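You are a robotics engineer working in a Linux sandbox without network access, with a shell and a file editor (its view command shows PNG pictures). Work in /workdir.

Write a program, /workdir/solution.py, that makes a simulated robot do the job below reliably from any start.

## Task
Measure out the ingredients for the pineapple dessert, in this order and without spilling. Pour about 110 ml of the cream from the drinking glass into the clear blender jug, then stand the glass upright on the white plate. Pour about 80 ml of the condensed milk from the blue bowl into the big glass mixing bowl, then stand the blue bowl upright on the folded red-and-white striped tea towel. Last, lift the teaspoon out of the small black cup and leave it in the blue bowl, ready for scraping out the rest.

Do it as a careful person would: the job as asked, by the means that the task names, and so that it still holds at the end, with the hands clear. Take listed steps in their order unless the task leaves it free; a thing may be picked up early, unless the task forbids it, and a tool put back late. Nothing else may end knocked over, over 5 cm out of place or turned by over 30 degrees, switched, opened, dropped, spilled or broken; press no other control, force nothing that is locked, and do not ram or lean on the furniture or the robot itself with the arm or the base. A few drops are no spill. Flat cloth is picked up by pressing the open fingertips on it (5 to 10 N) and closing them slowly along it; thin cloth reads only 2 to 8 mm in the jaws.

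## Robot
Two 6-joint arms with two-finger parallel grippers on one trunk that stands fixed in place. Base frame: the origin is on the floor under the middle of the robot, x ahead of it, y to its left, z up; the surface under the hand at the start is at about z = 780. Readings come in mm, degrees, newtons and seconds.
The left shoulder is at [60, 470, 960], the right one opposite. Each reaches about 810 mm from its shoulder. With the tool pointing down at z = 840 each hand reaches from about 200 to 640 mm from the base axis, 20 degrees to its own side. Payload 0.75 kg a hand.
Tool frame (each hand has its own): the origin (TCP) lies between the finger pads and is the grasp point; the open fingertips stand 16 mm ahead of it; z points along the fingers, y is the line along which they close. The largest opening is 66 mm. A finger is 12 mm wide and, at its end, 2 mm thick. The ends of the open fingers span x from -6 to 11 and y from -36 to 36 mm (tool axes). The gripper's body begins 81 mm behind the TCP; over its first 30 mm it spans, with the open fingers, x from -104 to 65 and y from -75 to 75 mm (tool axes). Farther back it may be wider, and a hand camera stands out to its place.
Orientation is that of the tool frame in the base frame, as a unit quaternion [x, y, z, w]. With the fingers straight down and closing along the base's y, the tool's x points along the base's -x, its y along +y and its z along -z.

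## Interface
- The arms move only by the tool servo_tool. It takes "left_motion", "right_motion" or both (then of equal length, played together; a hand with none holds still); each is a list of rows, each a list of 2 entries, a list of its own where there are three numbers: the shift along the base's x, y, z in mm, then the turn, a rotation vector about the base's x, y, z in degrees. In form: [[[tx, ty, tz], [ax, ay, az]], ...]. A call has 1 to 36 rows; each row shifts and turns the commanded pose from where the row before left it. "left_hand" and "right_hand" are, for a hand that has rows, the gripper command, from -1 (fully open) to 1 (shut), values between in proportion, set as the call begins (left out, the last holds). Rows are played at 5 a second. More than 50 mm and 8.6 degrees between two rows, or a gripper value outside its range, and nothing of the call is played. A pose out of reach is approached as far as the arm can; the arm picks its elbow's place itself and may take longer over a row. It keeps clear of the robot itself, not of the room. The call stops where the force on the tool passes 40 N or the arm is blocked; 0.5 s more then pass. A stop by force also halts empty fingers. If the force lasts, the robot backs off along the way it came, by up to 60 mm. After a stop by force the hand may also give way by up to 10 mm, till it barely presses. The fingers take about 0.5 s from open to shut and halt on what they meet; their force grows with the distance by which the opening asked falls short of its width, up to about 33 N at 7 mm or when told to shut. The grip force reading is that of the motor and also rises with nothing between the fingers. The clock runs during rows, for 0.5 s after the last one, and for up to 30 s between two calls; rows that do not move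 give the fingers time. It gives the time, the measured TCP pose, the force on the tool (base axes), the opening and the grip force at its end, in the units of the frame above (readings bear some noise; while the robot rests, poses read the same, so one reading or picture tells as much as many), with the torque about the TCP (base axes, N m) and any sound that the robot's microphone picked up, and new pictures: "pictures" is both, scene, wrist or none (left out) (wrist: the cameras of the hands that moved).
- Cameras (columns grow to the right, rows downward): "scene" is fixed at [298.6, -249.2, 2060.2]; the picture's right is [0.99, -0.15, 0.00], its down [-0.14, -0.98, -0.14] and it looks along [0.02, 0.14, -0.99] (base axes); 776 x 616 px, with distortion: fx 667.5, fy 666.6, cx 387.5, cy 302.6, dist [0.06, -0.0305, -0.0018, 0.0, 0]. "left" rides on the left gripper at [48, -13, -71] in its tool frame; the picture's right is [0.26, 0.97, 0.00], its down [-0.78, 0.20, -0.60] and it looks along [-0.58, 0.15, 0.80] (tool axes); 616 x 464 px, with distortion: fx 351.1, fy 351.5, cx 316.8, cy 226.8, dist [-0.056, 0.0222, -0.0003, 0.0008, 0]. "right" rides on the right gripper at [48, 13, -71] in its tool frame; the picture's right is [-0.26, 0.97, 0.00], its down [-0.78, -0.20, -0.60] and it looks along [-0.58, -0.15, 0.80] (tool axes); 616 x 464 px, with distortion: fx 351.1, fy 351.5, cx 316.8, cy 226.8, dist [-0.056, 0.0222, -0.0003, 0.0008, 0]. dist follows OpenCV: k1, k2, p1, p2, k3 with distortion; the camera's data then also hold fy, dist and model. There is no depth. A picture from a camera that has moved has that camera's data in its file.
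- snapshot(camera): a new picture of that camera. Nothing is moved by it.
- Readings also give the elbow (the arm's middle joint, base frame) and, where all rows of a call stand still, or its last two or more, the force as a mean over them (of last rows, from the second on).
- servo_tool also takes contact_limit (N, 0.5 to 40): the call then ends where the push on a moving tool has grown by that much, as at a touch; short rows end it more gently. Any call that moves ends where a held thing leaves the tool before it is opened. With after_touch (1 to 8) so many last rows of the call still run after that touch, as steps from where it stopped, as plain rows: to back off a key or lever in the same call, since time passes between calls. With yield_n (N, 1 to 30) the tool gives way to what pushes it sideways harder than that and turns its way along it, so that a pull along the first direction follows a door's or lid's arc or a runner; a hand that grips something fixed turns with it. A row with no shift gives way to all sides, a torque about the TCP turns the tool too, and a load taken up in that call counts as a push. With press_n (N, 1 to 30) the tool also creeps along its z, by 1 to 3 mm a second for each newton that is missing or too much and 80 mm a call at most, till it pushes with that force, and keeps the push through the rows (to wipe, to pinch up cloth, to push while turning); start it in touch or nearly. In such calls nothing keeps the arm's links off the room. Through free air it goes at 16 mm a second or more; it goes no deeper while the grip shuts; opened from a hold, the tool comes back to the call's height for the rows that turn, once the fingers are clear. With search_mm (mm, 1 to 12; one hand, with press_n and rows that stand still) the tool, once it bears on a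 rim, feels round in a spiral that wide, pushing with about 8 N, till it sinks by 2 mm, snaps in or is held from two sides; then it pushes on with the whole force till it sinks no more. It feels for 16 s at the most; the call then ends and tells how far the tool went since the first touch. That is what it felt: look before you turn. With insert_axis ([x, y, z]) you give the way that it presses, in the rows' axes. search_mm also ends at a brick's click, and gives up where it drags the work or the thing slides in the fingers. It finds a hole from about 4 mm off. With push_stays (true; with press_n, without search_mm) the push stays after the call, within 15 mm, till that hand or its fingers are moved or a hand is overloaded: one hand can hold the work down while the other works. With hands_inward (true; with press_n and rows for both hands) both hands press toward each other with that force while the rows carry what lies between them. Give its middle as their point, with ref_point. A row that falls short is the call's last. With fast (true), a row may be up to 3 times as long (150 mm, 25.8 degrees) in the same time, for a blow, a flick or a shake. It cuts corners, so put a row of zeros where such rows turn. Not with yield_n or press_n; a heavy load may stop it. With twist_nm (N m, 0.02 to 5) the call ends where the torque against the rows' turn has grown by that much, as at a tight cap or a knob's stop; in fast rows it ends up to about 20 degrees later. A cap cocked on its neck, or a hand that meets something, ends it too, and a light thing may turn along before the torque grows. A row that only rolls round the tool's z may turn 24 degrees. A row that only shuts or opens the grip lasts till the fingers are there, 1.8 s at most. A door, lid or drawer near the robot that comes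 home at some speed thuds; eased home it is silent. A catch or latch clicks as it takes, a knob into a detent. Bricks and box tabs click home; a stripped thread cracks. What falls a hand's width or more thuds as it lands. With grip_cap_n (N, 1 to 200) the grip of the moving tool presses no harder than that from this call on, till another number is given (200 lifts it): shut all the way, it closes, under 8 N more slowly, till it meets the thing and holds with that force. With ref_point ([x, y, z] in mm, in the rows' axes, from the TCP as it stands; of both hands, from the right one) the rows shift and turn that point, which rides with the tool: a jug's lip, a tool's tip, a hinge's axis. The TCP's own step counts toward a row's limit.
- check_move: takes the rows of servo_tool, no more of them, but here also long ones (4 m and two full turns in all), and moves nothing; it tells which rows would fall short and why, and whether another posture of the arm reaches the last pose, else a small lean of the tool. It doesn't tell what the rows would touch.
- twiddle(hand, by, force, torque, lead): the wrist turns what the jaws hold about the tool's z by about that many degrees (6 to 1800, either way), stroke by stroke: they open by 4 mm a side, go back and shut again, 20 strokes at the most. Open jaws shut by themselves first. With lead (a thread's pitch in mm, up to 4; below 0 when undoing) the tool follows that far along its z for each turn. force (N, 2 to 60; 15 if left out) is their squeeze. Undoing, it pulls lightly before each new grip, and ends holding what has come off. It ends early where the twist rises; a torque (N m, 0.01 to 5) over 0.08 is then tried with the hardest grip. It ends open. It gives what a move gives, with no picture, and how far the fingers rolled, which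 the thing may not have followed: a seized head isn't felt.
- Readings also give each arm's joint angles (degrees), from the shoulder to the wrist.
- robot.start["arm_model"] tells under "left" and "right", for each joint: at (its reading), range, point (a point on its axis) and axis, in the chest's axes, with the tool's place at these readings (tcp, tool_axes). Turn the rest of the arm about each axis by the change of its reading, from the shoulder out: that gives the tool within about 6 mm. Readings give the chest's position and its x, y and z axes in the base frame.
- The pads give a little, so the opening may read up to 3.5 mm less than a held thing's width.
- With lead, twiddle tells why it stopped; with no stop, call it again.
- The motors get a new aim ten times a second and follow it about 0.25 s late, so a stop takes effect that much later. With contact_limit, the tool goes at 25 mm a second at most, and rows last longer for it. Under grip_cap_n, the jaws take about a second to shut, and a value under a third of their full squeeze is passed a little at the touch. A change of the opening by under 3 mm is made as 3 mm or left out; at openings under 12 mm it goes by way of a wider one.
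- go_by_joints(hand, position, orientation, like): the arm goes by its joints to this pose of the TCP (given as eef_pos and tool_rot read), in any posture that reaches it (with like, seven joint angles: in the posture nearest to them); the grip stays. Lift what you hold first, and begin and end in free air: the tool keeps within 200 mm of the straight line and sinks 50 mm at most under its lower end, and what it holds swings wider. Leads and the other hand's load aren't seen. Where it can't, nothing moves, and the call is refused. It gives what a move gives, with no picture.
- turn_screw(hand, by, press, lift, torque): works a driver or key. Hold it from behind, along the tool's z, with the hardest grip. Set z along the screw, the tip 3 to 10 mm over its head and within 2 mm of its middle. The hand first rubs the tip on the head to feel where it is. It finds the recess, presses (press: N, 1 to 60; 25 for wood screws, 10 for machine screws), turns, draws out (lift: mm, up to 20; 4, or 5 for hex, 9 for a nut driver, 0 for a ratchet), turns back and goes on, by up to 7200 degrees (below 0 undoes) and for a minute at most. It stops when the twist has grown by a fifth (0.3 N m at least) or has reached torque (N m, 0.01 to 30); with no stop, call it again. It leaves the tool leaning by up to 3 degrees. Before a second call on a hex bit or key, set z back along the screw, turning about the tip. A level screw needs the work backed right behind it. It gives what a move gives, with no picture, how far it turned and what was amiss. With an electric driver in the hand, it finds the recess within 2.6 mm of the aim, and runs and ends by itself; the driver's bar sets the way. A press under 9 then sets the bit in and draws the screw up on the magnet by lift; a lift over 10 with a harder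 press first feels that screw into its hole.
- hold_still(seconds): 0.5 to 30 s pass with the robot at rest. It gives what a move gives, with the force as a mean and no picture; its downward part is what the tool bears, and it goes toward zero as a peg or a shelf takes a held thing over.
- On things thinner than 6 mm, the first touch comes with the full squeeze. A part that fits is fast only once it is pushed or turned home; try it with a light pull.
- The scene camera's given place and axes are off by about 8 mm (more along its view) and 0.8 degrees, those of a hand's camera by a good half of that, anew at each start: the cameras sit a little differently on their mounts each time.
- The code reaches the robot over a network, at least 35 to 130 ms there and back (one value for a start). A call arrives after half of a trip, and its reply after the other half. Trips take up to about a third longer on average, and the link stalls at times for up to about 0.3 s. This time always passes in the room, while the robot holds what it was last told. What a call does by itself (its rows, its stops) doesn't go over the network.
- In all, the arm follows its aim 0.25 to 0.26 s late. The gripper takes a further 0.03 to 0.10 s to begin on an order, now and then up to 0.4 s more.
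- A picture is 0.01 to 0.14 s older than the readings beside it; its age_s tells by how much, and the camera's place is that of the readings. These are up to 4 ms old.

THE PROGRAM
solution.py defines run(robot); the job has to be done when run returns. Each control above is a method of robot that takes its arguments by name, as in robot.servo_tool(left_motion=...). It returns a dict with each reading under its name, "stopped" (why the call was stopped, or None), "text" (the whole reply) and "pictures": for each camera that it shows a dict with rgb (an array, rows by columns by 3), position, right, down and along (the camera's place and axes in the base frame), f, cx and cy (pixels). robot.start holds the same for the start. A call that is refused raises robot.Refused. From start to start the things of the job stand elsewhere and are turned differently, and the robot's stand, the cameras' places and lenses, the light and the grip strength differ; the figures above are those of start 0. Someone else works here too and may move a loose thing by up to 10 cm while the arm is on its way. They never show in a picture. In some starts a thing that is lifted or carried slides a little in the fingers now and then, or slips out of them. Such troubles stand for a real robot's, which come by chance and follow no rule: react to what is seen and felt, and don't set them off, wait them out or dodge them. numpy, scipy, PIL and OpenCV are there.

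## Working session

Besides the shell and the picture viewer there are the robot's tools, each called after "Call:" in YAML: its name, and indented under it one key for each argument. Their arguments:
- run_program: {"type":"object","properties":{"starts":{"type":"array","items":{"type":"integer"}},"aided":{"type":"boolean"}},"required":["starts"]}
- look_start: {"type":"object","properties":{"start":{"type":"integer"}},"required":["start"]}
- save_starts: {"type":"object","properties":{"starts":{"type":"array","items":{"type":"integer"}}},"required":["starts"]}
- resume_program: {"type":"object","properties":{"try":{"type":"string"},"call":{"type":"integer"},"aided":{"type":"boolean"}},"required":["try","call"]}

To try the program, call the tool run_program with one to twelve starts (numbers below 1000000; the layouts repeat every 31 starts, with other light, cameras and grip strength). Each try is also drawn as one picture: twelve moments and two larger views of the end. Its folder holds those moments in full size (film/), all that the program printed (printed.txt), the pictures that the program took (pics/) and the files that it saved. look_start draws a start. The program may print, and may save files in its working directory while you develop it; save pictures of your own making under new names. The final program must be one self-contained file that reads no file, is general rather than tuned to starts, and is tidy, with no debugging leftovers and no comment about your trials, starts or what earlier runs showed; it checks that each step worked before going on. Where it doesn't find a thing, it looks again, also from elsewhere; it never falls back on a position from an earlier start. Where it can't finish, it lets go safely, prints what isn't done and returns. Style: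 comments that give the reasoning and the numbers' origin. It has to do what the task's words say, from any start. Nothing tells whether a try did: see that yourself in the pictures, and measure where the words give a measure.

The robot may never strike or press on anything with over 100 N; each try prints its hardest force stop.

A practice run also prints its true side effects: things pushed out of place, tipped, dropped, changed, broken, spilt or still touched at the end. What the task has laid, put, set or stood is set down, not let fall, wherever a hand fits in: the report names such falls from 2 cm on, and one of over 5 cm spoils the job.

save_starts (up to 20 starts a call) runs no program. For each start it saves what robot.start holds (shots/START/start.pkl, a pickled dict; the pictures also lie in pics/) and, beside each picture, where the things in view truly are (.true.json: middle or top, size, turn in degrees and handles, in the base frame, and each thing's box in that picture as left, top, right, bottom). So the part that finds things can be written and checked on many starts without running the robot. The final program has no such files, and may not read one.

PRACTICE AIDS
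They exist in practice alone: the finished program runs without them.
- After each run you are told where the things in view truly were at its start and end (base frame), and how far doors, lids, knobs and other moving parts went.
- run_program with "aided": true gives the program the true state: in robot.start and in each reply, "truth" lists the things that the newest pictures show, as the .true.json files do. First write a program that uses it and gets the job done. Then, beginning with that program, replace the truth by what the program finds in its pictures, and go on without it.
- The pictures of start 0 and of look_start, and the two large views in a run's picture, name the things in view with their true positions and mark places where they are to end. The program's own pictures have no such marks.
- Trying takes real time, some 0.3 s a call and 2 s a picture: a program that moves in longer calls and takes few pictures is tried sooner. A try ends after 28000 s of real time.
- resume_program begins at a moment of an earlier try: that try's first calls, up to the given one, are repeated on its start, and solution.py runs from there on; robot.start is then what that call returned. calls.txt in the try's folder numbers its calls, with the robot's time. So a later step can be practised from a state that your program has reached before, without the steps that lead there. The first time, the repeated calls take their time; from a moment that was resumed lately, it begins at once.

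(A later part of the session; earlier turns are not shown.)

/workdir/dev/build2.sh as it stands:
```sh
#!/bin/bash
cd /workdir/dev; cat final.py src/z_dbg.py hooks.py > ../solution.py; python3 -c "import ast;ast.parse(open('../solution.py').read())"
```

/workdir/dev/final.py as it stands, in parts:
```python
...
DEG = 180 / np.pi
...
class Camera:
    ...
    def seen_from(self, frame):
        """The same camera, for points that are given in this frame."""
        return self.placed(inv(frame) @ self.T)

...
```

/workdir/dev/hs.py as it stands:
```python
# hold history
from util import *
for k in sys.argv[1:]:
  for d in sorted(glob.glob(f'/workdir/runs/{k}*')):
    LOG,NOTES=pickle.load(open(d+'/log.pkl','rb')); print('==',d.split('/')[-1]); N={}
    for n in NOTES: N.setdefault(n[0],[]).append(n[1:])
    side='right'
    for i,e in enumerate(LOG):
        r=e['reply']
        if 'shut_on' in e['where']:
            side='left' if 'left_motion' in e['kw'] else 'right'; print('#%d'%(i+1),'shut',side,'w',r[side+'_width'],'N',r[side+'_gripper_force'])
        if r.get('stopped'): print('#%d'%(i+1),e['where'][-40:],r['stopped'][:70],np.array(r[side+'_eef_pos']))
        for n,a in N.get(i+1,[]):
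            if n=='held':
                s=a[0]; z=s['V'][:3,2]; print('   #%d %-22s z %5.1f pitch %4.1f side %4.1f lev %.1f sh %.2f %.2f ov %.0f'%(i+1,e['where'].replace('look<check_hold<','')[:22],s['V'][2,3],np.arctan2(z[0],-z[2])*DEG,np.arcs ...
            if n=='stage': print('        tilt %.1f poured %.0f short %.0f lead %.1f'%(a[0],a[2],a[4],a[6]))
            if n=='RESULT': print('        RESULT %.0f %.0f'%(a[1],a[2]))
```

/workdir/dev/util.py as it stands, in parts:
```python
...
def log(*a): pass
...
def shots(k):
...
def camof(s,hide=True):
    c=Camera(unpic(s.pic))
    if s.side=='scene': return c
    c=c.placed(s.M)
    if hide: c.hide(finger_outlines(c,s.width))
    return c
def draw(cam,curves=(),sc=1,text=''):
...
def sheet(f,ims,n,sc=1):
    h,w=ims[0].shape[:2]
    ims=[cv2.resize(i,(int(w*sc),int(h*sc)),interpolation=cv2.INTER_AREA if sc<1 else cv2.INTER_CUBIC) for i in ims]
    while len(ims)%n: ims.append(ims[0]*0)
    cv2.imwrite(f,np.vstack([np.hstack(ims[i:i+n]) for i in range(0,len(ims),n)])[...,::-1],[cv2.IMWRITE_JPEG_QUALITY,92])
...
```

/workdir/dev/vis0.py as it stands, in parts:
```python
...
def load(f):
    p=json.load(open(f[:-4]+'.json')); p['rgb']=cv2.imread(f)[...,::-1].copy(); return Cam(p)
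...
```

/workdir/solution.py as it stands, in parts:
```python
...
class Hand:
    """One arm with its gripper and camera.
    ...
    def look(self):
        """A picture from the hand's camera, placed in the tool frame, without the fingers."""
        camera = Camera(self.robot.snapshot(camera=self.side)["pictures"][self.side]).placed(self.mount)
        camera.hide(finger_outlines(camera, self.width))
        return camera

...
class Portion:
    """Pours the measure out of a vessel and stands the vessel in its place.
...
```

```bash
cd /workdir; for d in runs/024*; do echo "== $d"; grep -h "Trying\|Poured\|Stopped\|stage\|RESULT\|has_moved" $d/printed.txt | grep -v "spot" | cut -c1-110 | uniq -c | sed 's/^ *1 //' ; done
```

```text
== runs/024_start64
#65 stage 72.10 poured 94.36 short 15.64 lead -5.08
#82 stage 75.10 poured 18.19 short -2.55 lead -3.70
#112 RESULT drinking glass 112.55 114.62
Poured 115 ml from the drinking glass.
#168 stage 27.11 poured 37.37 short 42.63 lead -3.47
#180 stage 29.81 poured 17.79 short 24.84 lead -4.53
#194 stage 31.72 poured 33.76 short -8.91 lead -3.20
#228 RESULT blue bowl 88.91 84.84
Poured 85 ml from the blue bowl.
== runs/024_start66
#71 stage 65.95 poured 94.63 short 15.37 lead -4.20
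#91 stage 68.13 poured 9.89 short 5.48 lead -4.38
#120 RESULT drinking glass 104.52 106.43
Poured 106 ml from the drinking glass.
#168 stage 27.29 poured 57.96 short 22.04 lead -1.69
#180 stage 28.61 poured 25.81 short -3.77 lead -0.53
#219 RESULT blue bowl 83.77 82.42
Poured 82 ml from the blue bowl.
== runs/024_start67
#54 stage 63.36 poured 90.98 short 19.02 lead -4.83
#73 stage 66.37 poured 17.12 short 1.90 lead -4.60
#103 RESULT drinking glass 108.10 108.84
Poured 109 ml from the drinking glass.
#151 stage 27.14 poured 53.57 short 26.43 lead -1.96
#163 stage 28.40 poured 8.41 short 18.02 lead -2.43
#175 stage 29.38 poured 11.14 short 6.88 lead -2.34
#188 stage 30.18 poured 10.28 short -3.40 lead -2.15
#225 RESULT blue bowl 83.40 81.80
Poured 82 ml from the blue bowl.
== runs/024_start68
#60 stage 63.45 poured 84.31 short 25.69 lead -6.35
#77 stage 67.06 poured 17.88 short 7.81 lead -6.66
#94 stage 68.48 poured 10.07 short -2.26 lead -6.12
#124 RESULT drinking glass 112.26 113.58
Poured 114 ml from the drinking glass.
#168 stage 26.98 poured 40.86 short 39.14 lead -2.97
#180 stage 29.64 poured 17.96 short 21.18 lead -3.96
#192 stage 31.41 poured 16.61 short 4.57 lead -4.15
#205 stage 31.80 poured 18.92 short -14.35 lead -2.68
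#241 RESULT blue bowl 94.35 92.76
Poured 93 ml from the blue bowl.
== runs/024_start70
#71 stage 66.20 poured 74.54 short 35.46 lead -8.34
#92 stage 71.67 poured 17.81 short 17.65 lead -10.48
Trying again: cannot see how the drinking glass hangs.
#167 RESULT drinking glass 92.35 95.31
#209 stage 71.58 poured 24.48 short -9.79 lead -4.68
#239 RESULT drinking glass 119.79 119.98
Poured 120 ml from the drinking glass.
#297 stage 27.16 poured 31.19 short 48.81 lead -4.13
#309 stage 30.58 poured 29.08 short 19.73 lead -4.85
#321 stage 32.22 poured 15.78 short 3.94 lead -4.99
#357 RESULT blue bowl 76.06 73.25
Poured 73 ml from the blue bowl.
== runs/024_start72
#58 stage 72.19 poured 96.54 short 13.46 lead -4.46
#79 stage 74.76 poured 13.02 short 0.44 lead -3.88
#111 RESULT drinking glass 109.56 113.99
Poured 114 ml from the drinking glass.
#155 stage 27.36 poured 62.29 short 17.71 lead -1.22
#167 stage 27.78 poured 11.90 short 5.80 lead -0.50
#179 stage 27.77 poured -0.05 short 5.86 lead -0.51
#191 stage 28.83 poured 7.84 short -1.98 lead -0.81
#226 RESULT blue bowl 81.98 81.10
Poured 81 ml from the blue bowl.
== runs/024_start73
#55 stage 63.98 poured 92.12 short 17.88 lead -4.93
#74 stage 66.42 poured 13.49 short 4.39 lead -4.80
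#103 RESULT drinking glass 105.61 105.84
Poured 106 ml from the drinking glass.
#150 stage 27.16 poured 47.42 short 32.58 lead -2.60
#162 stage 28.81 poured 29.33 short 3.24 lead -1.49
#199 RESULT blue bowl 76.76 74.24
Poured 74 ml from the blue bowl.
== runs/024_start76
#54 stage 68.51 poured 74.43 short 35.57 lead -8.78
#74 stage 74.15 poured 48.45 short -12.88 lead -4.09
#104 RESULT drinking glass 122.88 127.10
Poured 127 ml from the drinking glass.
#147 stage 27.31 poured 34.46 short 45.54 lead -3.95
#159 stage 30.28 poured 28.14 short 17.39 lead -4.30
#171 stage 31.50 poured 15.23 short 2.16 lead -4.07
#206 RESULT blue bowl 77.84 76.72
Poured 77 ml from the blue bowl.
      8 Trying again: the teaspoon is no longer where it was.
Stopped: too many attempts with the teaspoon.
== runs/024_start77
#78 stage 71.71 poured 95.20 short 14.80 lead -4.66
#103 stage 74.16 poured 11.93 short 2.88 lead -4.29
#131 RESULT drinking glass 107.12 111.92
Poured 112 ml from the drinking glass.
#178 stage 27.04 poured 52.31 short 27.69 lead -1.90
#191 stage 28.62 poured 21.34 short 6.35 lead -1.45
#204 stage 28.93 poured 5.51 short 0.84 lead -1.24
#241 RESULT blue bowl 79.16 77.37
Poured 77 ml from the blue bowl.
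== runs/024_start81
#56 stage 72.70 poured 70.40 short 39.60 lead -10.42
#74 stage 79.49 poured 61.58 short -21.98 lead -1.97
#103 RESULT drinking glass 131.98 134.66
Poured 135 ml from the drinking glass.
#148 stage 27.05 poured 64.85 short 15.15 lead -0.87
#160 stage 27.19 poured 5.46 short 9.69 lead -0.49
#172 stage 27.94 poured 7.79 short 1.90 lead -0.50
#210 RESULT blue bowl 78.10 76.70
Poured 77 ml from the blue bowl.
== runs/024_start82
#72 stage 65.38 poured 55.41 short 54.59 lead -11.48
#99 stage 71.86 poured 43.85 short 10.75 lead -10.01
Trying again: cannot see how the drinking glass hangs.
#168 RESULT drinking glass 99.25 131.91
#216 RESULT drinking glass 131.91 134.54
Poured 135 ml from the drinking glass.
#260 stage 27.00 poured 39.66 short 40.34 lead -3.05
#272 stage 29.75 poured 21.22 short 19.11 lead -3.81
#285 stage 31.10 poured 21.76 short -2.65 lead -3.08
#320 RESULT blue bowl 82.65 81.26
Poured 81 ml from the blue bowl.
== runs/024_start83
#61 stage 66.80 poured 89.49 short 20.51 lead -5.60
#81 stage 70.40 poured 8.53 short 11.98 lead -7.51
#105 stage 72.48 poured 22.97 short -10.99 lead -4.63
#134 RESULT drinking glass 120.99 123.39
Poured 123 ml from the drinking glass.
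#182 stage 26.96 poured 60.76 short 19.24 lead -1.05
#194 stage 27.70 poured 15.49 short 3.75 lead -0.31
#231 RESULT blue bowl 76.25 74.40
Poured 74 ml from the blue bowl.
```

```bash
cd /workdir; grep -n "spoon" runs/024_start76/printed.txt | head -24 | cut -c1-120; cd dev; python3 - <<'E'
from util import *
S=shots('024_start76'); ims=[]
for s in S:
    if s.i in (252,254,264,266,269,280):
        c=camof(s,False).seen_from(inv(s.T))
        ims.append(draw(c,[],1,'#%d'%s.i)); print(s.i,s.T[:3,3],s.T[:3,2]*DEG,s.last['left_joint angles'])
sheet('s.jpg',ims,3,0.8)
E
```

```text
129:#213 spoon 0.93 [575.8 124.2 881. ] [-13.6  41.7  36.8]
130:#213 best grip the teaspoon 34.90 
131:#216 spoon 0.99 [602.8  98.7 881. ] [-13.6  41.7  36.8]
132:#218 spoon 0.76 [588.8 110.9 877.6] [-5.9 43.5 36.8]
133:Trying again: the teaspoon is no longer where it was.
139:#225 spoon 0.93 [578.9 122.9 881. ] [-10.6  42.6  36.8]
140:#225 best grip the teaspoon 31.98 
141:#228 spoon 0.96 [598.4 101.9 881. ] [-19.2  39.4  36.8]
142:#230 spoon 0.90 [578.5 124.2 877.9] [-9.4 42.9 36.8]
143:Trying again: the teaspoon is no longer where it was.
149:#237 spoon 0.94 [577.4 127.5 881. ] [-10.6  42.6  36.8]
150:#237 best grip the teaspoon 33.68 
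151:#240 spoon 0.98 [598.4 102.  881. ] [-19.2  39.4  36.8]
152:#242 spoon 0.98 [578.8 125.5 877.2] [-8.2 43.1 36.8]
153:Trying again: the teaspoon is no longer where it was.
159:#249 spoon 0.92 [579.1 123.9 881. ] [-10.6  42.6  36.8]
160:#249 best grip the teaspoon 31.98 
161:#252 spoon 1.00 [598.6 101.4 881. ] [-19.2  39.4  36.8]
162:#254 spoon 0.85 [579.9 121.8 878.1] [-10.7  42.6  36.8]
163:Trying again: the teaspoon is no longer where it was.
169:#261 spoon 0.94 [579.1 123.7 881. ] [-10.6  42.6  36.8]
170:#261 best grip the teaspoon 31.98 
171:#264 spoon 0.99 [601.6  98.2 881. ] [-16.4  40.7  36.8]
172:#266 spoon 0.57 [590.6  96.4 878.3] [-6.6 43.4 36.8]
252 [561.4 181.4 956.5] [  9.3 -39.4 -40.5] [17.9, 31.1, 0.0, 76.0, 46.8, 56.1, 90.0]
254 [591.5 116.5 911.8] [ 14.2 -27.4 -48.3] [28.2, 44.1, 0.0, 56.2, 22.1, 54.0, 122.2]
264 [561.5 181.2 956.4] [  9.3 -39.5 -40.4] [17.9, 31.0, 0.0, 76.2, 47.1, 55.9, 89.7]
266 [596.7 115.3 912.4] [ 11.6 -28.4 -48.4] [27.3, 47.2, 0.0, 50.3, 24.0, 59.1, 116.7]
269 [585.1 100.8 888.1] [ 11.  -28.5 -48.5] [29.0, 48.0, 0.0, 53.5, 24.7, 55.4, 115.5]
280 [560.5 181.5 956.5] [  9.5 -39.4 -40.5] [18.0, 30.8, 0.0, 76.5, 46.8, 55.7, 90.1]
```

View /workdir/dev/s.jpg

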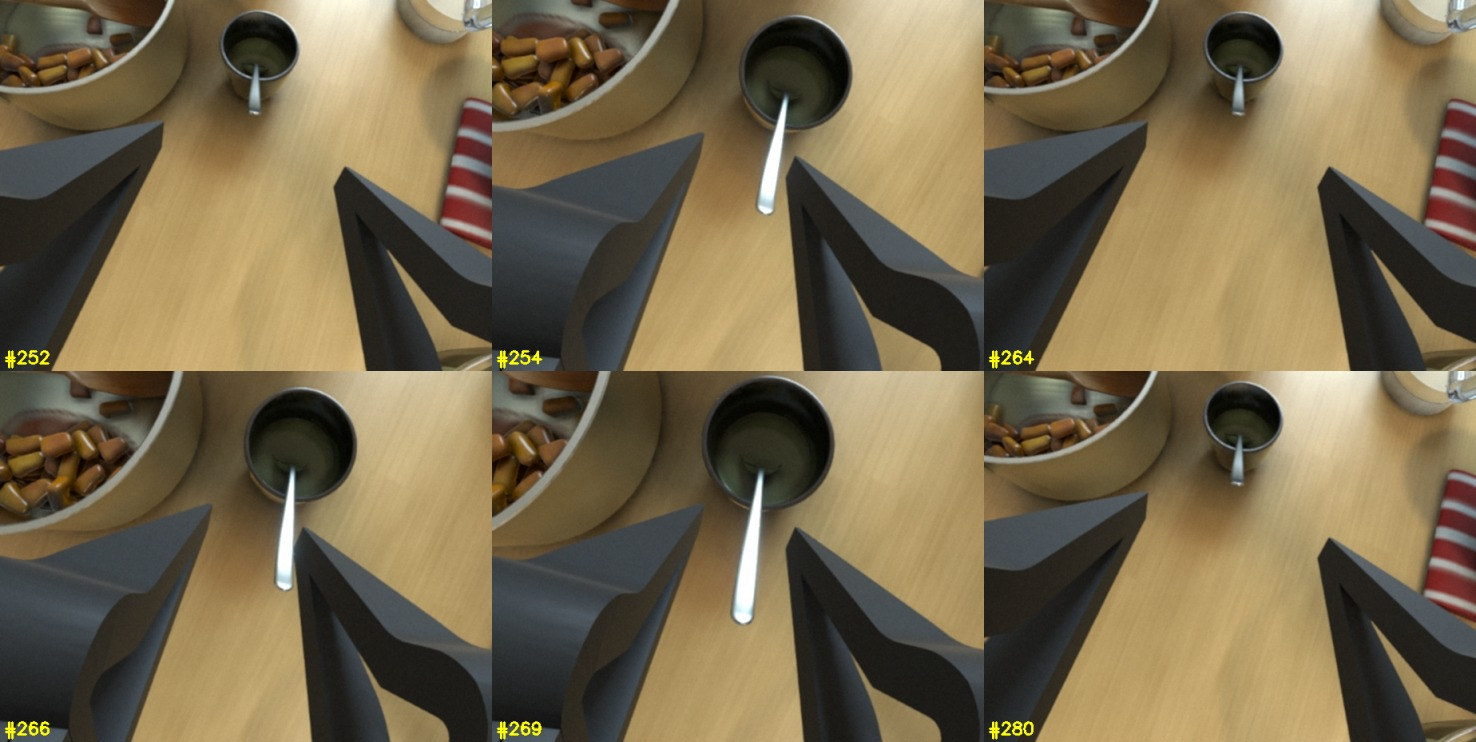

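```bash
cd /workdir/dev; python3 hs.py 024_start70 024_start76 024_start81 024_start82 024_start83 | awk '/shut left/{skip=1} /==/{skip=0} !skip'; cat hz.py
```

```text
== 024_start70
#38 shut right w 7.1 N 32.6
   #42 check_hold<pick        z  -7.1 pitch 32.8 side  2.2 lev 35.7 sh 0.90 0.75 ov 23
   #50 check_hold<pour        z  -7.0 pitch 32.8 side  2.7 lev 36.3 sh 0.92 0.69 ov 23
   #68 check_hold<pour        z  -6.3 pitch 29.6 side  2.0 lev 55.4 sh 0.88 0.61 ov 22
   #71 check_hold<pour        z  -6.3 pitch 29.6 side  2.0 lev 55.5 sh 0.92 0.56 ov 22
        tilt 66.2 poured 75 short 35 lead -8.3
   #85 check_hold<pour        z  -3.5 pitch 29.2 side  1.2 lev 59.6 sh 0.37 0.58 ov 21
   #88 check_hold<pour        z  -5.4 pitch 26.5 side  2.2 lev 60.2 sh 0.92 0.55 ov 22
   #92 check_hold<pour        z  -5.4 pitch 26.4 side  2.2 lev 59.9 sh 0.92 0.63 ov 22
        tilt 71.7 poured 18 short 18 lead -10.5
   #107 check_hold<pour        z  -4.5 pitch 23.1 side  2.3 lev 60.8 sh 0.60 0.44 ov 22
   #110 check_hold<pour        z  -2.5 pitch 24.1 side  1.3 lev 60.4 sh 0.38 0.49 ov 20
   #114 check_hold<pour        z  -4.4 pitch 22.8 side  2.1 lev 61.2 sh 0.64 0.52 ov 22
   #118 check_hold<pour        z  -4.4 pitch 22.9 side  2.4 lev 58.9 sh 0.56 0.43 ov 22
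   #122 check_hold<set_down<re z  -4.3 pitch 22.4 side  1.9 lev 60.5 sh 0.88 0.53 ov 22
   #126 check_hold<set_down<re z  -4.3 pitch 22.4 side  1.9 lev 60.4 sh 0.86 0.56 ov 22
   #130 check_hold<set_down<re z  -4.3 pitch 22.3 side  1.7 lev 60.8 sh 0.86 0.55 ov 22
   #134 check_hold<set_down<re z  -4.3 pitch 22.2 side  1.8 lev 60.3 sh 0.88 0.65 ov 22
        RESULT 92 95
#179 shut right w 7.3 N 33.1
   #183 check_hold<pick        z  -6.9 pitch 31.3 side  3.3 lev 60.4 sh 0.84 0.64 ov 23
   #190 check_hold<pour        z  -6.3 pitch 29.8 side  3.5 lev 61.7 sh 0.86 0.61 ov 23
   #206 check_hold<pour        z  -6.3 pitch 29.3 side  2.8 lev 67.6 sh 0.90 0.59 ov 23
   #209 check_hold<pour        z  -6.4 pitch 29.3 side  2.9 lev 67.3 sh 0.88 0.58 ov 23
        tilt 71.6 poured 24 short -10 lead -4.7
   #217 check_hold<set_down<st z  -6.4 pitch 29.8 side  2.8 lev 65.4 sh 0.86 0.92 ov 23
        RESULT 120 120
== 024_start76
#25 shut right w 6.8 N 33.1
   #29 check_hold<pick        z  -7.6 pitch 30.6 side  2.6 lev 38.6 sh 0.94 0.69 ov 24
   #36 check_hold<pour        z  -7.1 pitch 30.4 side  3.5 lev 38.7 sh 0.94 0.67 ov 24
   #51 check_hold<pour        z  -8.5 pitch 28.1 side -1.7 lev 58.1 sh 0.91 0.59 ov 23
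   #54 check_hold<pour        z  -8.5 pitch 28.0 side -1.6 lev 57.7 sh 0.94 0.68 ov 23
        tilt 68.5 poured 74 short 36 lead -8.8
   #71 check_hold<pour        z  -7.9 pitch 26.5 side -1.7 lev 71.2 sh 0.81 0.62 ov 23
   #74 check_hold<pour        z  -7.9 pitch 26.3 side -1.6 lev 71.0 sh 0.88 0.81 ov 23
        tilt 74.1 poured 48 short -13 lead -4.1
   #81 check_hold<set_down<st z  -7.5 pitch 25.6 side -0.8 lev 71.5 sh 0.88 0.82 ov 23
        RESULT 123 127
== 024_start81
#26 shut right w 6.9 N 25.4
   #30 check_hold<pick        z  -5.3 pitch 30.6 side  6.6 lev 42.7 sh 0.89 0.83 ov 24
   #38 check_hold<pour        z  -4.9 pitch 30.2 side  6.5 lev 42.8 sh 0.90 0.67 ov 23
   #53 check_hold<pour        z  -5.2 pitch 26.9 side  3.3 lev 61.6 sh 0.75 0.62 ov 23
   #56 check_hold<pour        z  -5.1 pitch 27.0 side  3.2 lev 60.6 sh 0.77 0.70 ov 23
        tilt 72.7 poured 70 short 40 lead -10.4
   #71 check_hold<pour        z  -4.6 pitch 25.3 side  2.5 lev 78.2 sh 0.72 0.60 ov 22
   #74 check_hold<pour        z  -4.6 pitch 25.3 side  2.5 lev 78.6 sh 0.72 0.65 ov 22
        tilt 79.5 poured 62 short -22 lead -2.0
   #81 check_hold<set_down<st z  -4.5 pitch 25.2 side  2.3 lev 75.4 sh 0.86 0.86 ov 22
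        RESULT 132 135
== 024_start82
#35 shut right w 7.6 N 33.2
   #39 check_hold<pick        z  -6.1 pitch 28.9 side  3.2 lev 35.5 sh 0.93 0.76 ov 23
   #52 check_hold<pour        z  -6.1 pitch 28.1 side  3.6 lev 35.7 sh 0.83 0.77 ov 23
   #65 check_hold<pour        z  -3.7 pitch 22.4 side  3.8 lev 49.6 sh 0.70 0.95 ov 22
   #68 check_hold<pour        z   0.8 pitch 24.1 side 13.7 lev 36.1 sh 0.34 0.47 ov 23
   #72 check_hold<pour        z  -3.6 pitch 22.0 side  3.7 lev 49.3 sh 0.60 1.00 ov 22
        tilt 65.4 poured 55 short 55 lead -11.5
   #88 check_hold<pour        z   5.8 pitch 18.4 side -4.4 lev 52.4 sh 0.18 0.89 ov 7
   #91 check_hold<pour        z   4.2 pitch 27.4 side  9.6 lev 39.4 sh 0.37 0.31 ov 17
   #95 check_hold<pour        z  -5.4 pitch 20.0 side  0.2 lev 61.1 sh 0.57 0.98 ov 22
   #99 check_hold<pour        z   8.0 pitch 22.0 side -1.9 lev 50.8 sh 0.50 0.89 ov 8
        tilt 71.9 poured 44 short 11 lead -10.0
   #117 check_hold<pour        z   7.4 pitch 17.0 side -5.3 lev 59.6 sh 0.33 0.70 ov 5
   #120 check_hold<pour        z   2.9 pitch 17.8 side -3.2 lev 61.9 sh 0.27 0.91 ov 11
   #124 check_hold<pour        z   7.5 pitch 17.8 side -5.0 lev 58.6 sh 0.33 0.90 ov 5
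   #128 check_hold<pour        z   4.5 pitch 17.4 side -3.8 lev 62.1 sh 0.31 0.79 ov 9
   #133 check_hold<set_down<re z  -4.8 pitch 18.9 side -0.6 lev 69.0 sh 0.67 0.63 ov 21
   #137 check_hold<set_down<re z  -4.9 pitch 18.8 side -0.6 lev 69.4 sh 0.60 0.62 ov 21
        RESULT 99 132
#181 shut right w 7.6 N 33.3
   #185 check_hold<pick        z -11.1 pitch 31.5 side -2.1 lev 70.8 sh 0.83 0.80 ov 25
   #195 check_hold<set_down<st z -11.3 pitch 31.8 side -1.9 lev 68.7 sh 0.83 0.84 ov 25
        RESULT 132 135
== 024_start83
#32 shut right w 7.6 N 33.5
   #36 check_hold<pick        z  -8.3 pitch 29.9 side  3.1 lev 37.1 sh 0.94 0.79 ov 25
   #45 check_hold<pour        z  -6.8 pitch 25.1 side  2.8 lev 36.6 sh 0.85 0.67 ov 24
   #58 check_hold<pour        z  -7.2 pitch 24.4 side  2.4 lev 60.2 sh 0.74 0.93 ov 24
   #61 check_hold<pour        z  -7.2 pitch 24.5 side  2.5 lev 59.9 sh 0.80 0.89 ov 24
        tilt 66.8 poured 89 short 21 lead -5.6
   #78 check_hold<pour        z  -4.6 pitch 15.9 side  0.9 lev 62.5 sh 0.53 0.77 ov 22
   #81 check_hold<pour        z  -4.4 pitch 15.8 side  1.0 lev 62.5 sh 0.54 0.79 ov 22
        tilt 70.4 poured 9 short 12 lead -7.5
   #99 check_hold<pour        z  -1.4 pitch 14.5 side -2.2 lev 66.6 sh 0.33 0.68 ov 17
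   #102 check_hold<pour        z  -6.4 pitch 15.0 side -1.1 lev 68.7 sh 0.67 0.76 ov 23
   #105 check_hold<pour        z  -3.3 pitch 15.1 side -1.1 lev 68.5 sh 0.50 0.72 ov 20
        tilt 72.5 poured 23 short -11 lead -4.6
   #111 check_hold<set_down<st z  -5.6 pitch 14.5 side  1.3 lev 67.5 sh 0.43 0.88 ov 23
        RESULT 121 123
# zoomed overlays: RUN:id,id
from util import *
ims=[]; R=pickle.load(open("reg.pkl","rb"))
for a in sys.argv[3:]:
    k,ids=a.split(':'); ids=list(map(int,ids.split(',')))
    for s in shots(k):
        if s.i in ids:
            d=([e["r"] for e in R if e["k"]==k and e["i"]==s.i]+[n[1][0] for n in s.notes if n[0] in("standing","held")])[0]; v=CREAM if s.side=='right' else MILK
            c=camof(s,False).seen_from(d['V']); u=d['up']@d['V'][:3,:3]
            curves=[ring(v.rim,0,AROUND[::3]),v.shore(d['level'],-u[:2]/u[2],AROUND[::3])]
            uv=c.project(curves[0]); lo=np.clip(uv.min(0)-8,0,None); hi=np.minimum(uv.max(0)+8,(615,463)); sc=600/max(hi-lo)
            im=draw(c,curves,sc); x,y=(lo*sc).astype(int); o=np.zeros((600,600,3),np.uint8); t=im[y:y+600,x:x+600]; o[:t.shape[0],:t.shape[1]]=t
            cv2.putText(o,'%s #%d L%.1f %.2f %.2f'%(k[4:],s.i,d['level'],d['rim_share'],d['pool_share']),(5,590),0,.7,(255,255,0),2); ims.append(o)
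sheet('s.jpg',ims,int(sys.argv[1]),float(sys.argv[2]))
```

```bash
cd /workdir/dev; python3 hz.py 3 0.85 024_start81:38,56,74 024_start76:36,54,74
```

```text
(no output)
```

View /workdir/dev/s.jpg

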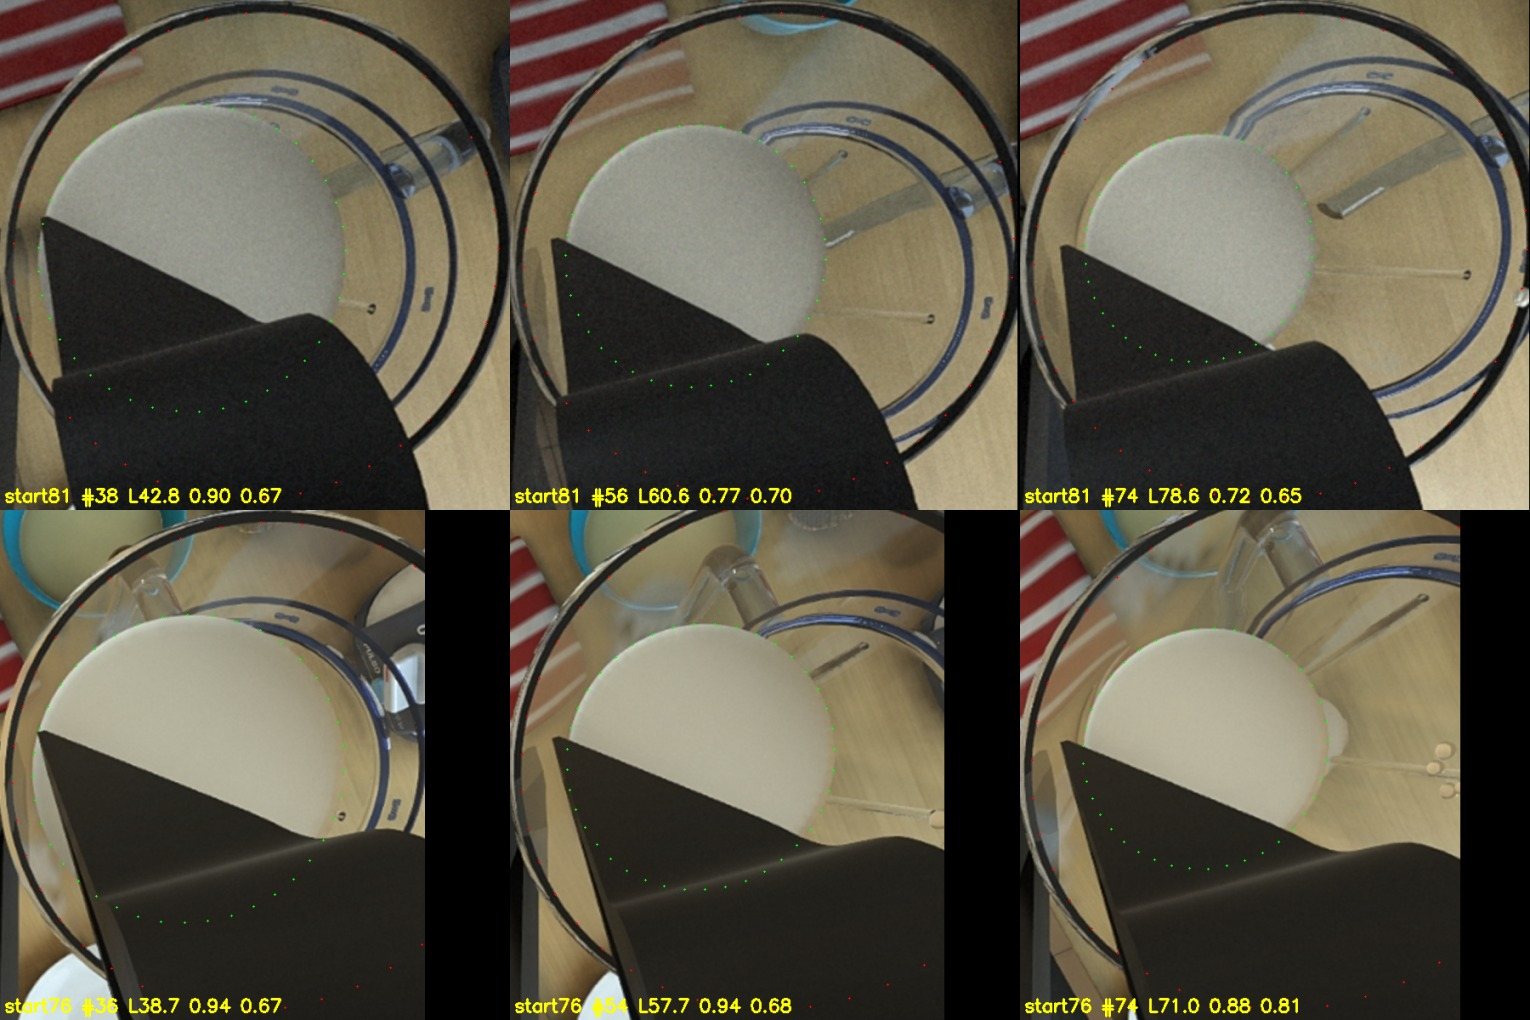

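```bash
cd /workdir/dev; cat > t27.py <<'E'
from util import *
for k in sys.argv[1:]:
  for d in sorted(glob.glob(f'/workdir/runs/{k}*')):
    LOG,NOTES=pickle.load(open(d+'/log.pkl','rb')); print('==',d.split('/')[-1]); N={}
    for n in NOTES: N.setdefault(n[0],[]).append(n[1:])
    row=[]; h=None
    for i,e in enumerate(LOG):
        r=e['reply']
        if 'tip' in e['where'] and ('right_motion' in e['kw'] or (e['call']=='hold_still' and r['right_width']<30)):
            row.append(('H' if e['call']=='hold_still' else '')+'%.1f'%r['right_width'])
        for n,a in N.get(i+1,[]):
            if n=='held' and a[0]['rim_share']>.5:
                z=a[0]['V'][:3,2]; h=(np.arctan2(z[0],-z[2])*DEG,np.arcsin(z[1])*DEG)
            if n=='before': h0=h
            if n=='stage' and row: print('  lead %5.1f tilt %.0f pitch %.0f>%.0f side %4.1f>%4.1f N %.0f'%(a[6],a[0],h0[0],h[0],h0[1],h[1],LOG[i-1]['reply'].get('right_gripper_force',0)),' '.join(row)); row=[]
E
python3 t27.py 024
```

```text
== 024_start64
  lead  -5.1 tilt 72 pitch 31>29 side  3.1> 2.9 N 30 6.5 6.5 6.2 6.2 6.2 6.2 6.2 H6.2 5.9 5.9 5.9
  lead  -3.7 tilt 75 pitch 29>28 side  2.9> 2.9 N 30 5.9 5.9 5.9 5.9 5.9 5.9 H5.9 5.6 5.6 5.6
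== 024_start66
  lead  -4.2 tilt 66 pitch 26>25 side  3.5> 3.4 N 33 5.2 5.2 5.2 5.2 5.2 5.2 5.2 5.2 5.2 H5.2 5.2 5.2
  lead  -4.4 tilt 68 pitch 25>25 side  3.4> 3.4 N 32 5.2 5.2 5.2 5.2 5.2 5.2 5.2 5.2 5.2 H5.2 5.2 5.2 5.2
== 024_start67
  lead  -4.8 tilt 63 pitch 31>30 side  3.6> 3.5 N 24 5.9 5.8 5.8 5.8 5.7 5.7 H5.7 5.7 5.7
  lead  -4.6 tilt 66 pitch 30>25 side  3.5> 3.9 N 24 5.7 5.7 5.7 5.7 5.7 5.7 5.7 5.3 5.3 H5.3 4.7 4.7
== 024_start68
  lead  -6.3 tilt 63 pitch 31>31 side  2.9> 2.9 N 30 6.2 6.2 6.2 6.0 6.0 6.0 H5.9 6.0 6.0
  lead  -6.7 tilt 67 pitch 31>30 side  2.9> 2.9 N 31 5.9 5.9 5.9 5.9 5.9 5.9 H5.9 5.9 5.9 5.9
  lead  -6.1 tilt 68 pitch 30>29 side  2.9> 2.9 N 30 5.7 5.7 5.7 5.7 5.7 5.7 H5.7 5.7 5.7 5.7
== 024_start70
  lead  -8.3 tilt 66 pitch 33>30 side  2.7> 2.0 N 33 6.5 6.5 6.5 6.5 6.5 6.5 6.1 6.1 6.1 6.1 6.1 H6.0 6.0 6.0
  lead -10.5 tilt 72 pitch 30>26 side  2.0> 2.2 N 33 5.8 5.8 5.8 5.8 5.4 5.4 H5.4 5.3 5.3 5.3
  lead  -4.7 tilt 72 pitch 30>29 side  3.5> 2.9 N 33 5.3 5.3 5.3 4.9 4.9 4.9 4.9 H4.9 4.4 4.4 4.4 5.8 5.8 5.8 5.8 5.8 5.8 5.8 5.8 H5.8 5.8 5.8 5.8
== 024_start72
  lead  -4.5 tilt 72 pitch 32>30 side  3.1> 2.8 N 34 6.2 5.9 5.9 5.9 5.9 5.9 H5.9 5.7 5.7 5.7
  lead  -3.9 tilt 75 pitch 30>29 side  2.8> 2.8 N 34 5.7 5.7 5.5 5.5 5.5 5.5 5.5 5.5 5.5 5.5 H5.5 5.5 5.5 5.5
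== 024_start73
  lead  -4.9 tilt 64 pitch 31>30 side  3.1> 3.5 N 33 5.9 5.9 5.9 5.9 5.9 5.9 5.9 5.9 5.9 H5.9 5.9 5.9
  lead  -4.8 tilt 66 pitch 30>29 side  3.5> 3.5 N 33 5.5 5.5 5.5 5.5 5.5 5.5 5.5 5.5 5.5 H5.5 5.5 5.5
== 024_start76
  lead  -8.8 tilt 69 pitch 30>28 side  3.5>-1.6 N 33 6.5 6.5 5.8 5.8 5.8 5.4 5.4 H5.4 5.4 5.4 5.4
  lead  -4.1 tilt 74 pitch 28>26 side -1.6>-1.6 N 33 5.4 5.4 5.1 5.1 5.1 5.1 5.1 5.1 5.1 H5.1 5.1 5.1 4.8
== 024_start77
  lead  -4.7 tilt 72 pitch 24>24 side  3.1> 3.0 N 34 4.7 4.3 4.3 4.3 4.3 4.3 4.3 4.3 H4.3 4.3 4.3 4.3
  lead  -4.3 tilt 74 pitch 24>23 side  3.0> 3.0 N 33 4.3 4.3 4.3 4.3 4.3 4.3 H4.3 4.3 4.3 4.3
== 024_start81
  lead -10.4 tilt 73 pitch 30>27 side  6.5> 3.2 N 25 6.1 6.1 5.5 5.5 5.4 5.4 5.4 H5.4 5.0 5.0 5.0
  lead  -2.0 tilt 79 pitch 27>25 side  3.2> 2.5 N 25 4.8 4.8 4.6 4.6 4.6 4.6 4.6 H4.6 4.5 4.5 4.5
== 024_start82
  lead -11.5 tilt 65 pitch 28>22 side  3.6> 3.7 N 33 6.1 5.8 5.8 5.4 5.4 5.4 H5.4 5.0 4.7
  lead -10.0 tilt 72 pitch 22>20 side  3.7> 0.2 N 33 4.3 4.3 4.0 4.0 4.0 3.6 3.6 3.6 H3.6 3.6 3.6 3.6
  lead  -3.0 tilt 27 pitch 35>35 side 20.0>19.9 N 0 3.6 3.6 3.6 3.6 3.6 3.6 3.6 3.6 3.6 3.6 H3.6 3.6 3.6 3.6
== 024_start83
  lead  -5.6 tilt 67 pitch 25>24 side  2.8> 2.5 N 33 5.8 5.8 5.8 5.8 5.8 5.4 H5.4 5.4 5.4
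  lead  -7.5 tilt 70 pitch 24>16 side  2.5> 1.0 N 33 5.4 5.4 5.4 5.4 5.4 5.4 5.4 4.3 4.3 H4.3 3.6 3.6 3.6
  lead  -4.6 tilt 72 pitch 16>15 side  1.0>-1.1 N 33 3.6 3.6 3.6 3.6 3.6 3.6 3.6 3.6 3.6 H3.6 3.6 3.6 3.6 3.6
```

```bash
cd /workdir/dev; cat > x_tilt.py <<'E'
def _x():
    w=Hand.wait; br=Portion.bring
    def wait(s,sec):
        if _sys._getframe(1).f_code.co_name=='tip':
            s.look(); log('tilted',0,s.at,s._p.in_hand); w(s,sec); s.look(); log('tilted',1,s.at,s._p.in_hand); w(s,10); s.look(); log('tilted',2,s.at,s._p.in_hand)
        else: w(s,sec)
    def bring(s,V,pace,within):
        br(s,V,pace,within); s.hand._p=s
        if pace==6: s.hand.look(); log('tilted',-1,s.hand.at,s.in_hand)
    Hand.wait=wait; Portion.bring=bring
    def stand(s): raise SystemError('enough')
    Portion.stand=stand
    Portion.recover=stand
_x()
_log=log
def log(*a):
    if a[0] in('tilted',): _NOTES.append((len(_LOG),a[0],list(a[1:])))
    elif a[0] in ('spot','best','standing'): _NOTES.append((len(_LOG), a[0], [x.__dict__ if isinstance(x, Sighting) else x for x in a[1:]]))
    else: _log(*a)
E
./build2.sh; cat x_tilt.py >> ../solution.py
```

```text
(no output)
```

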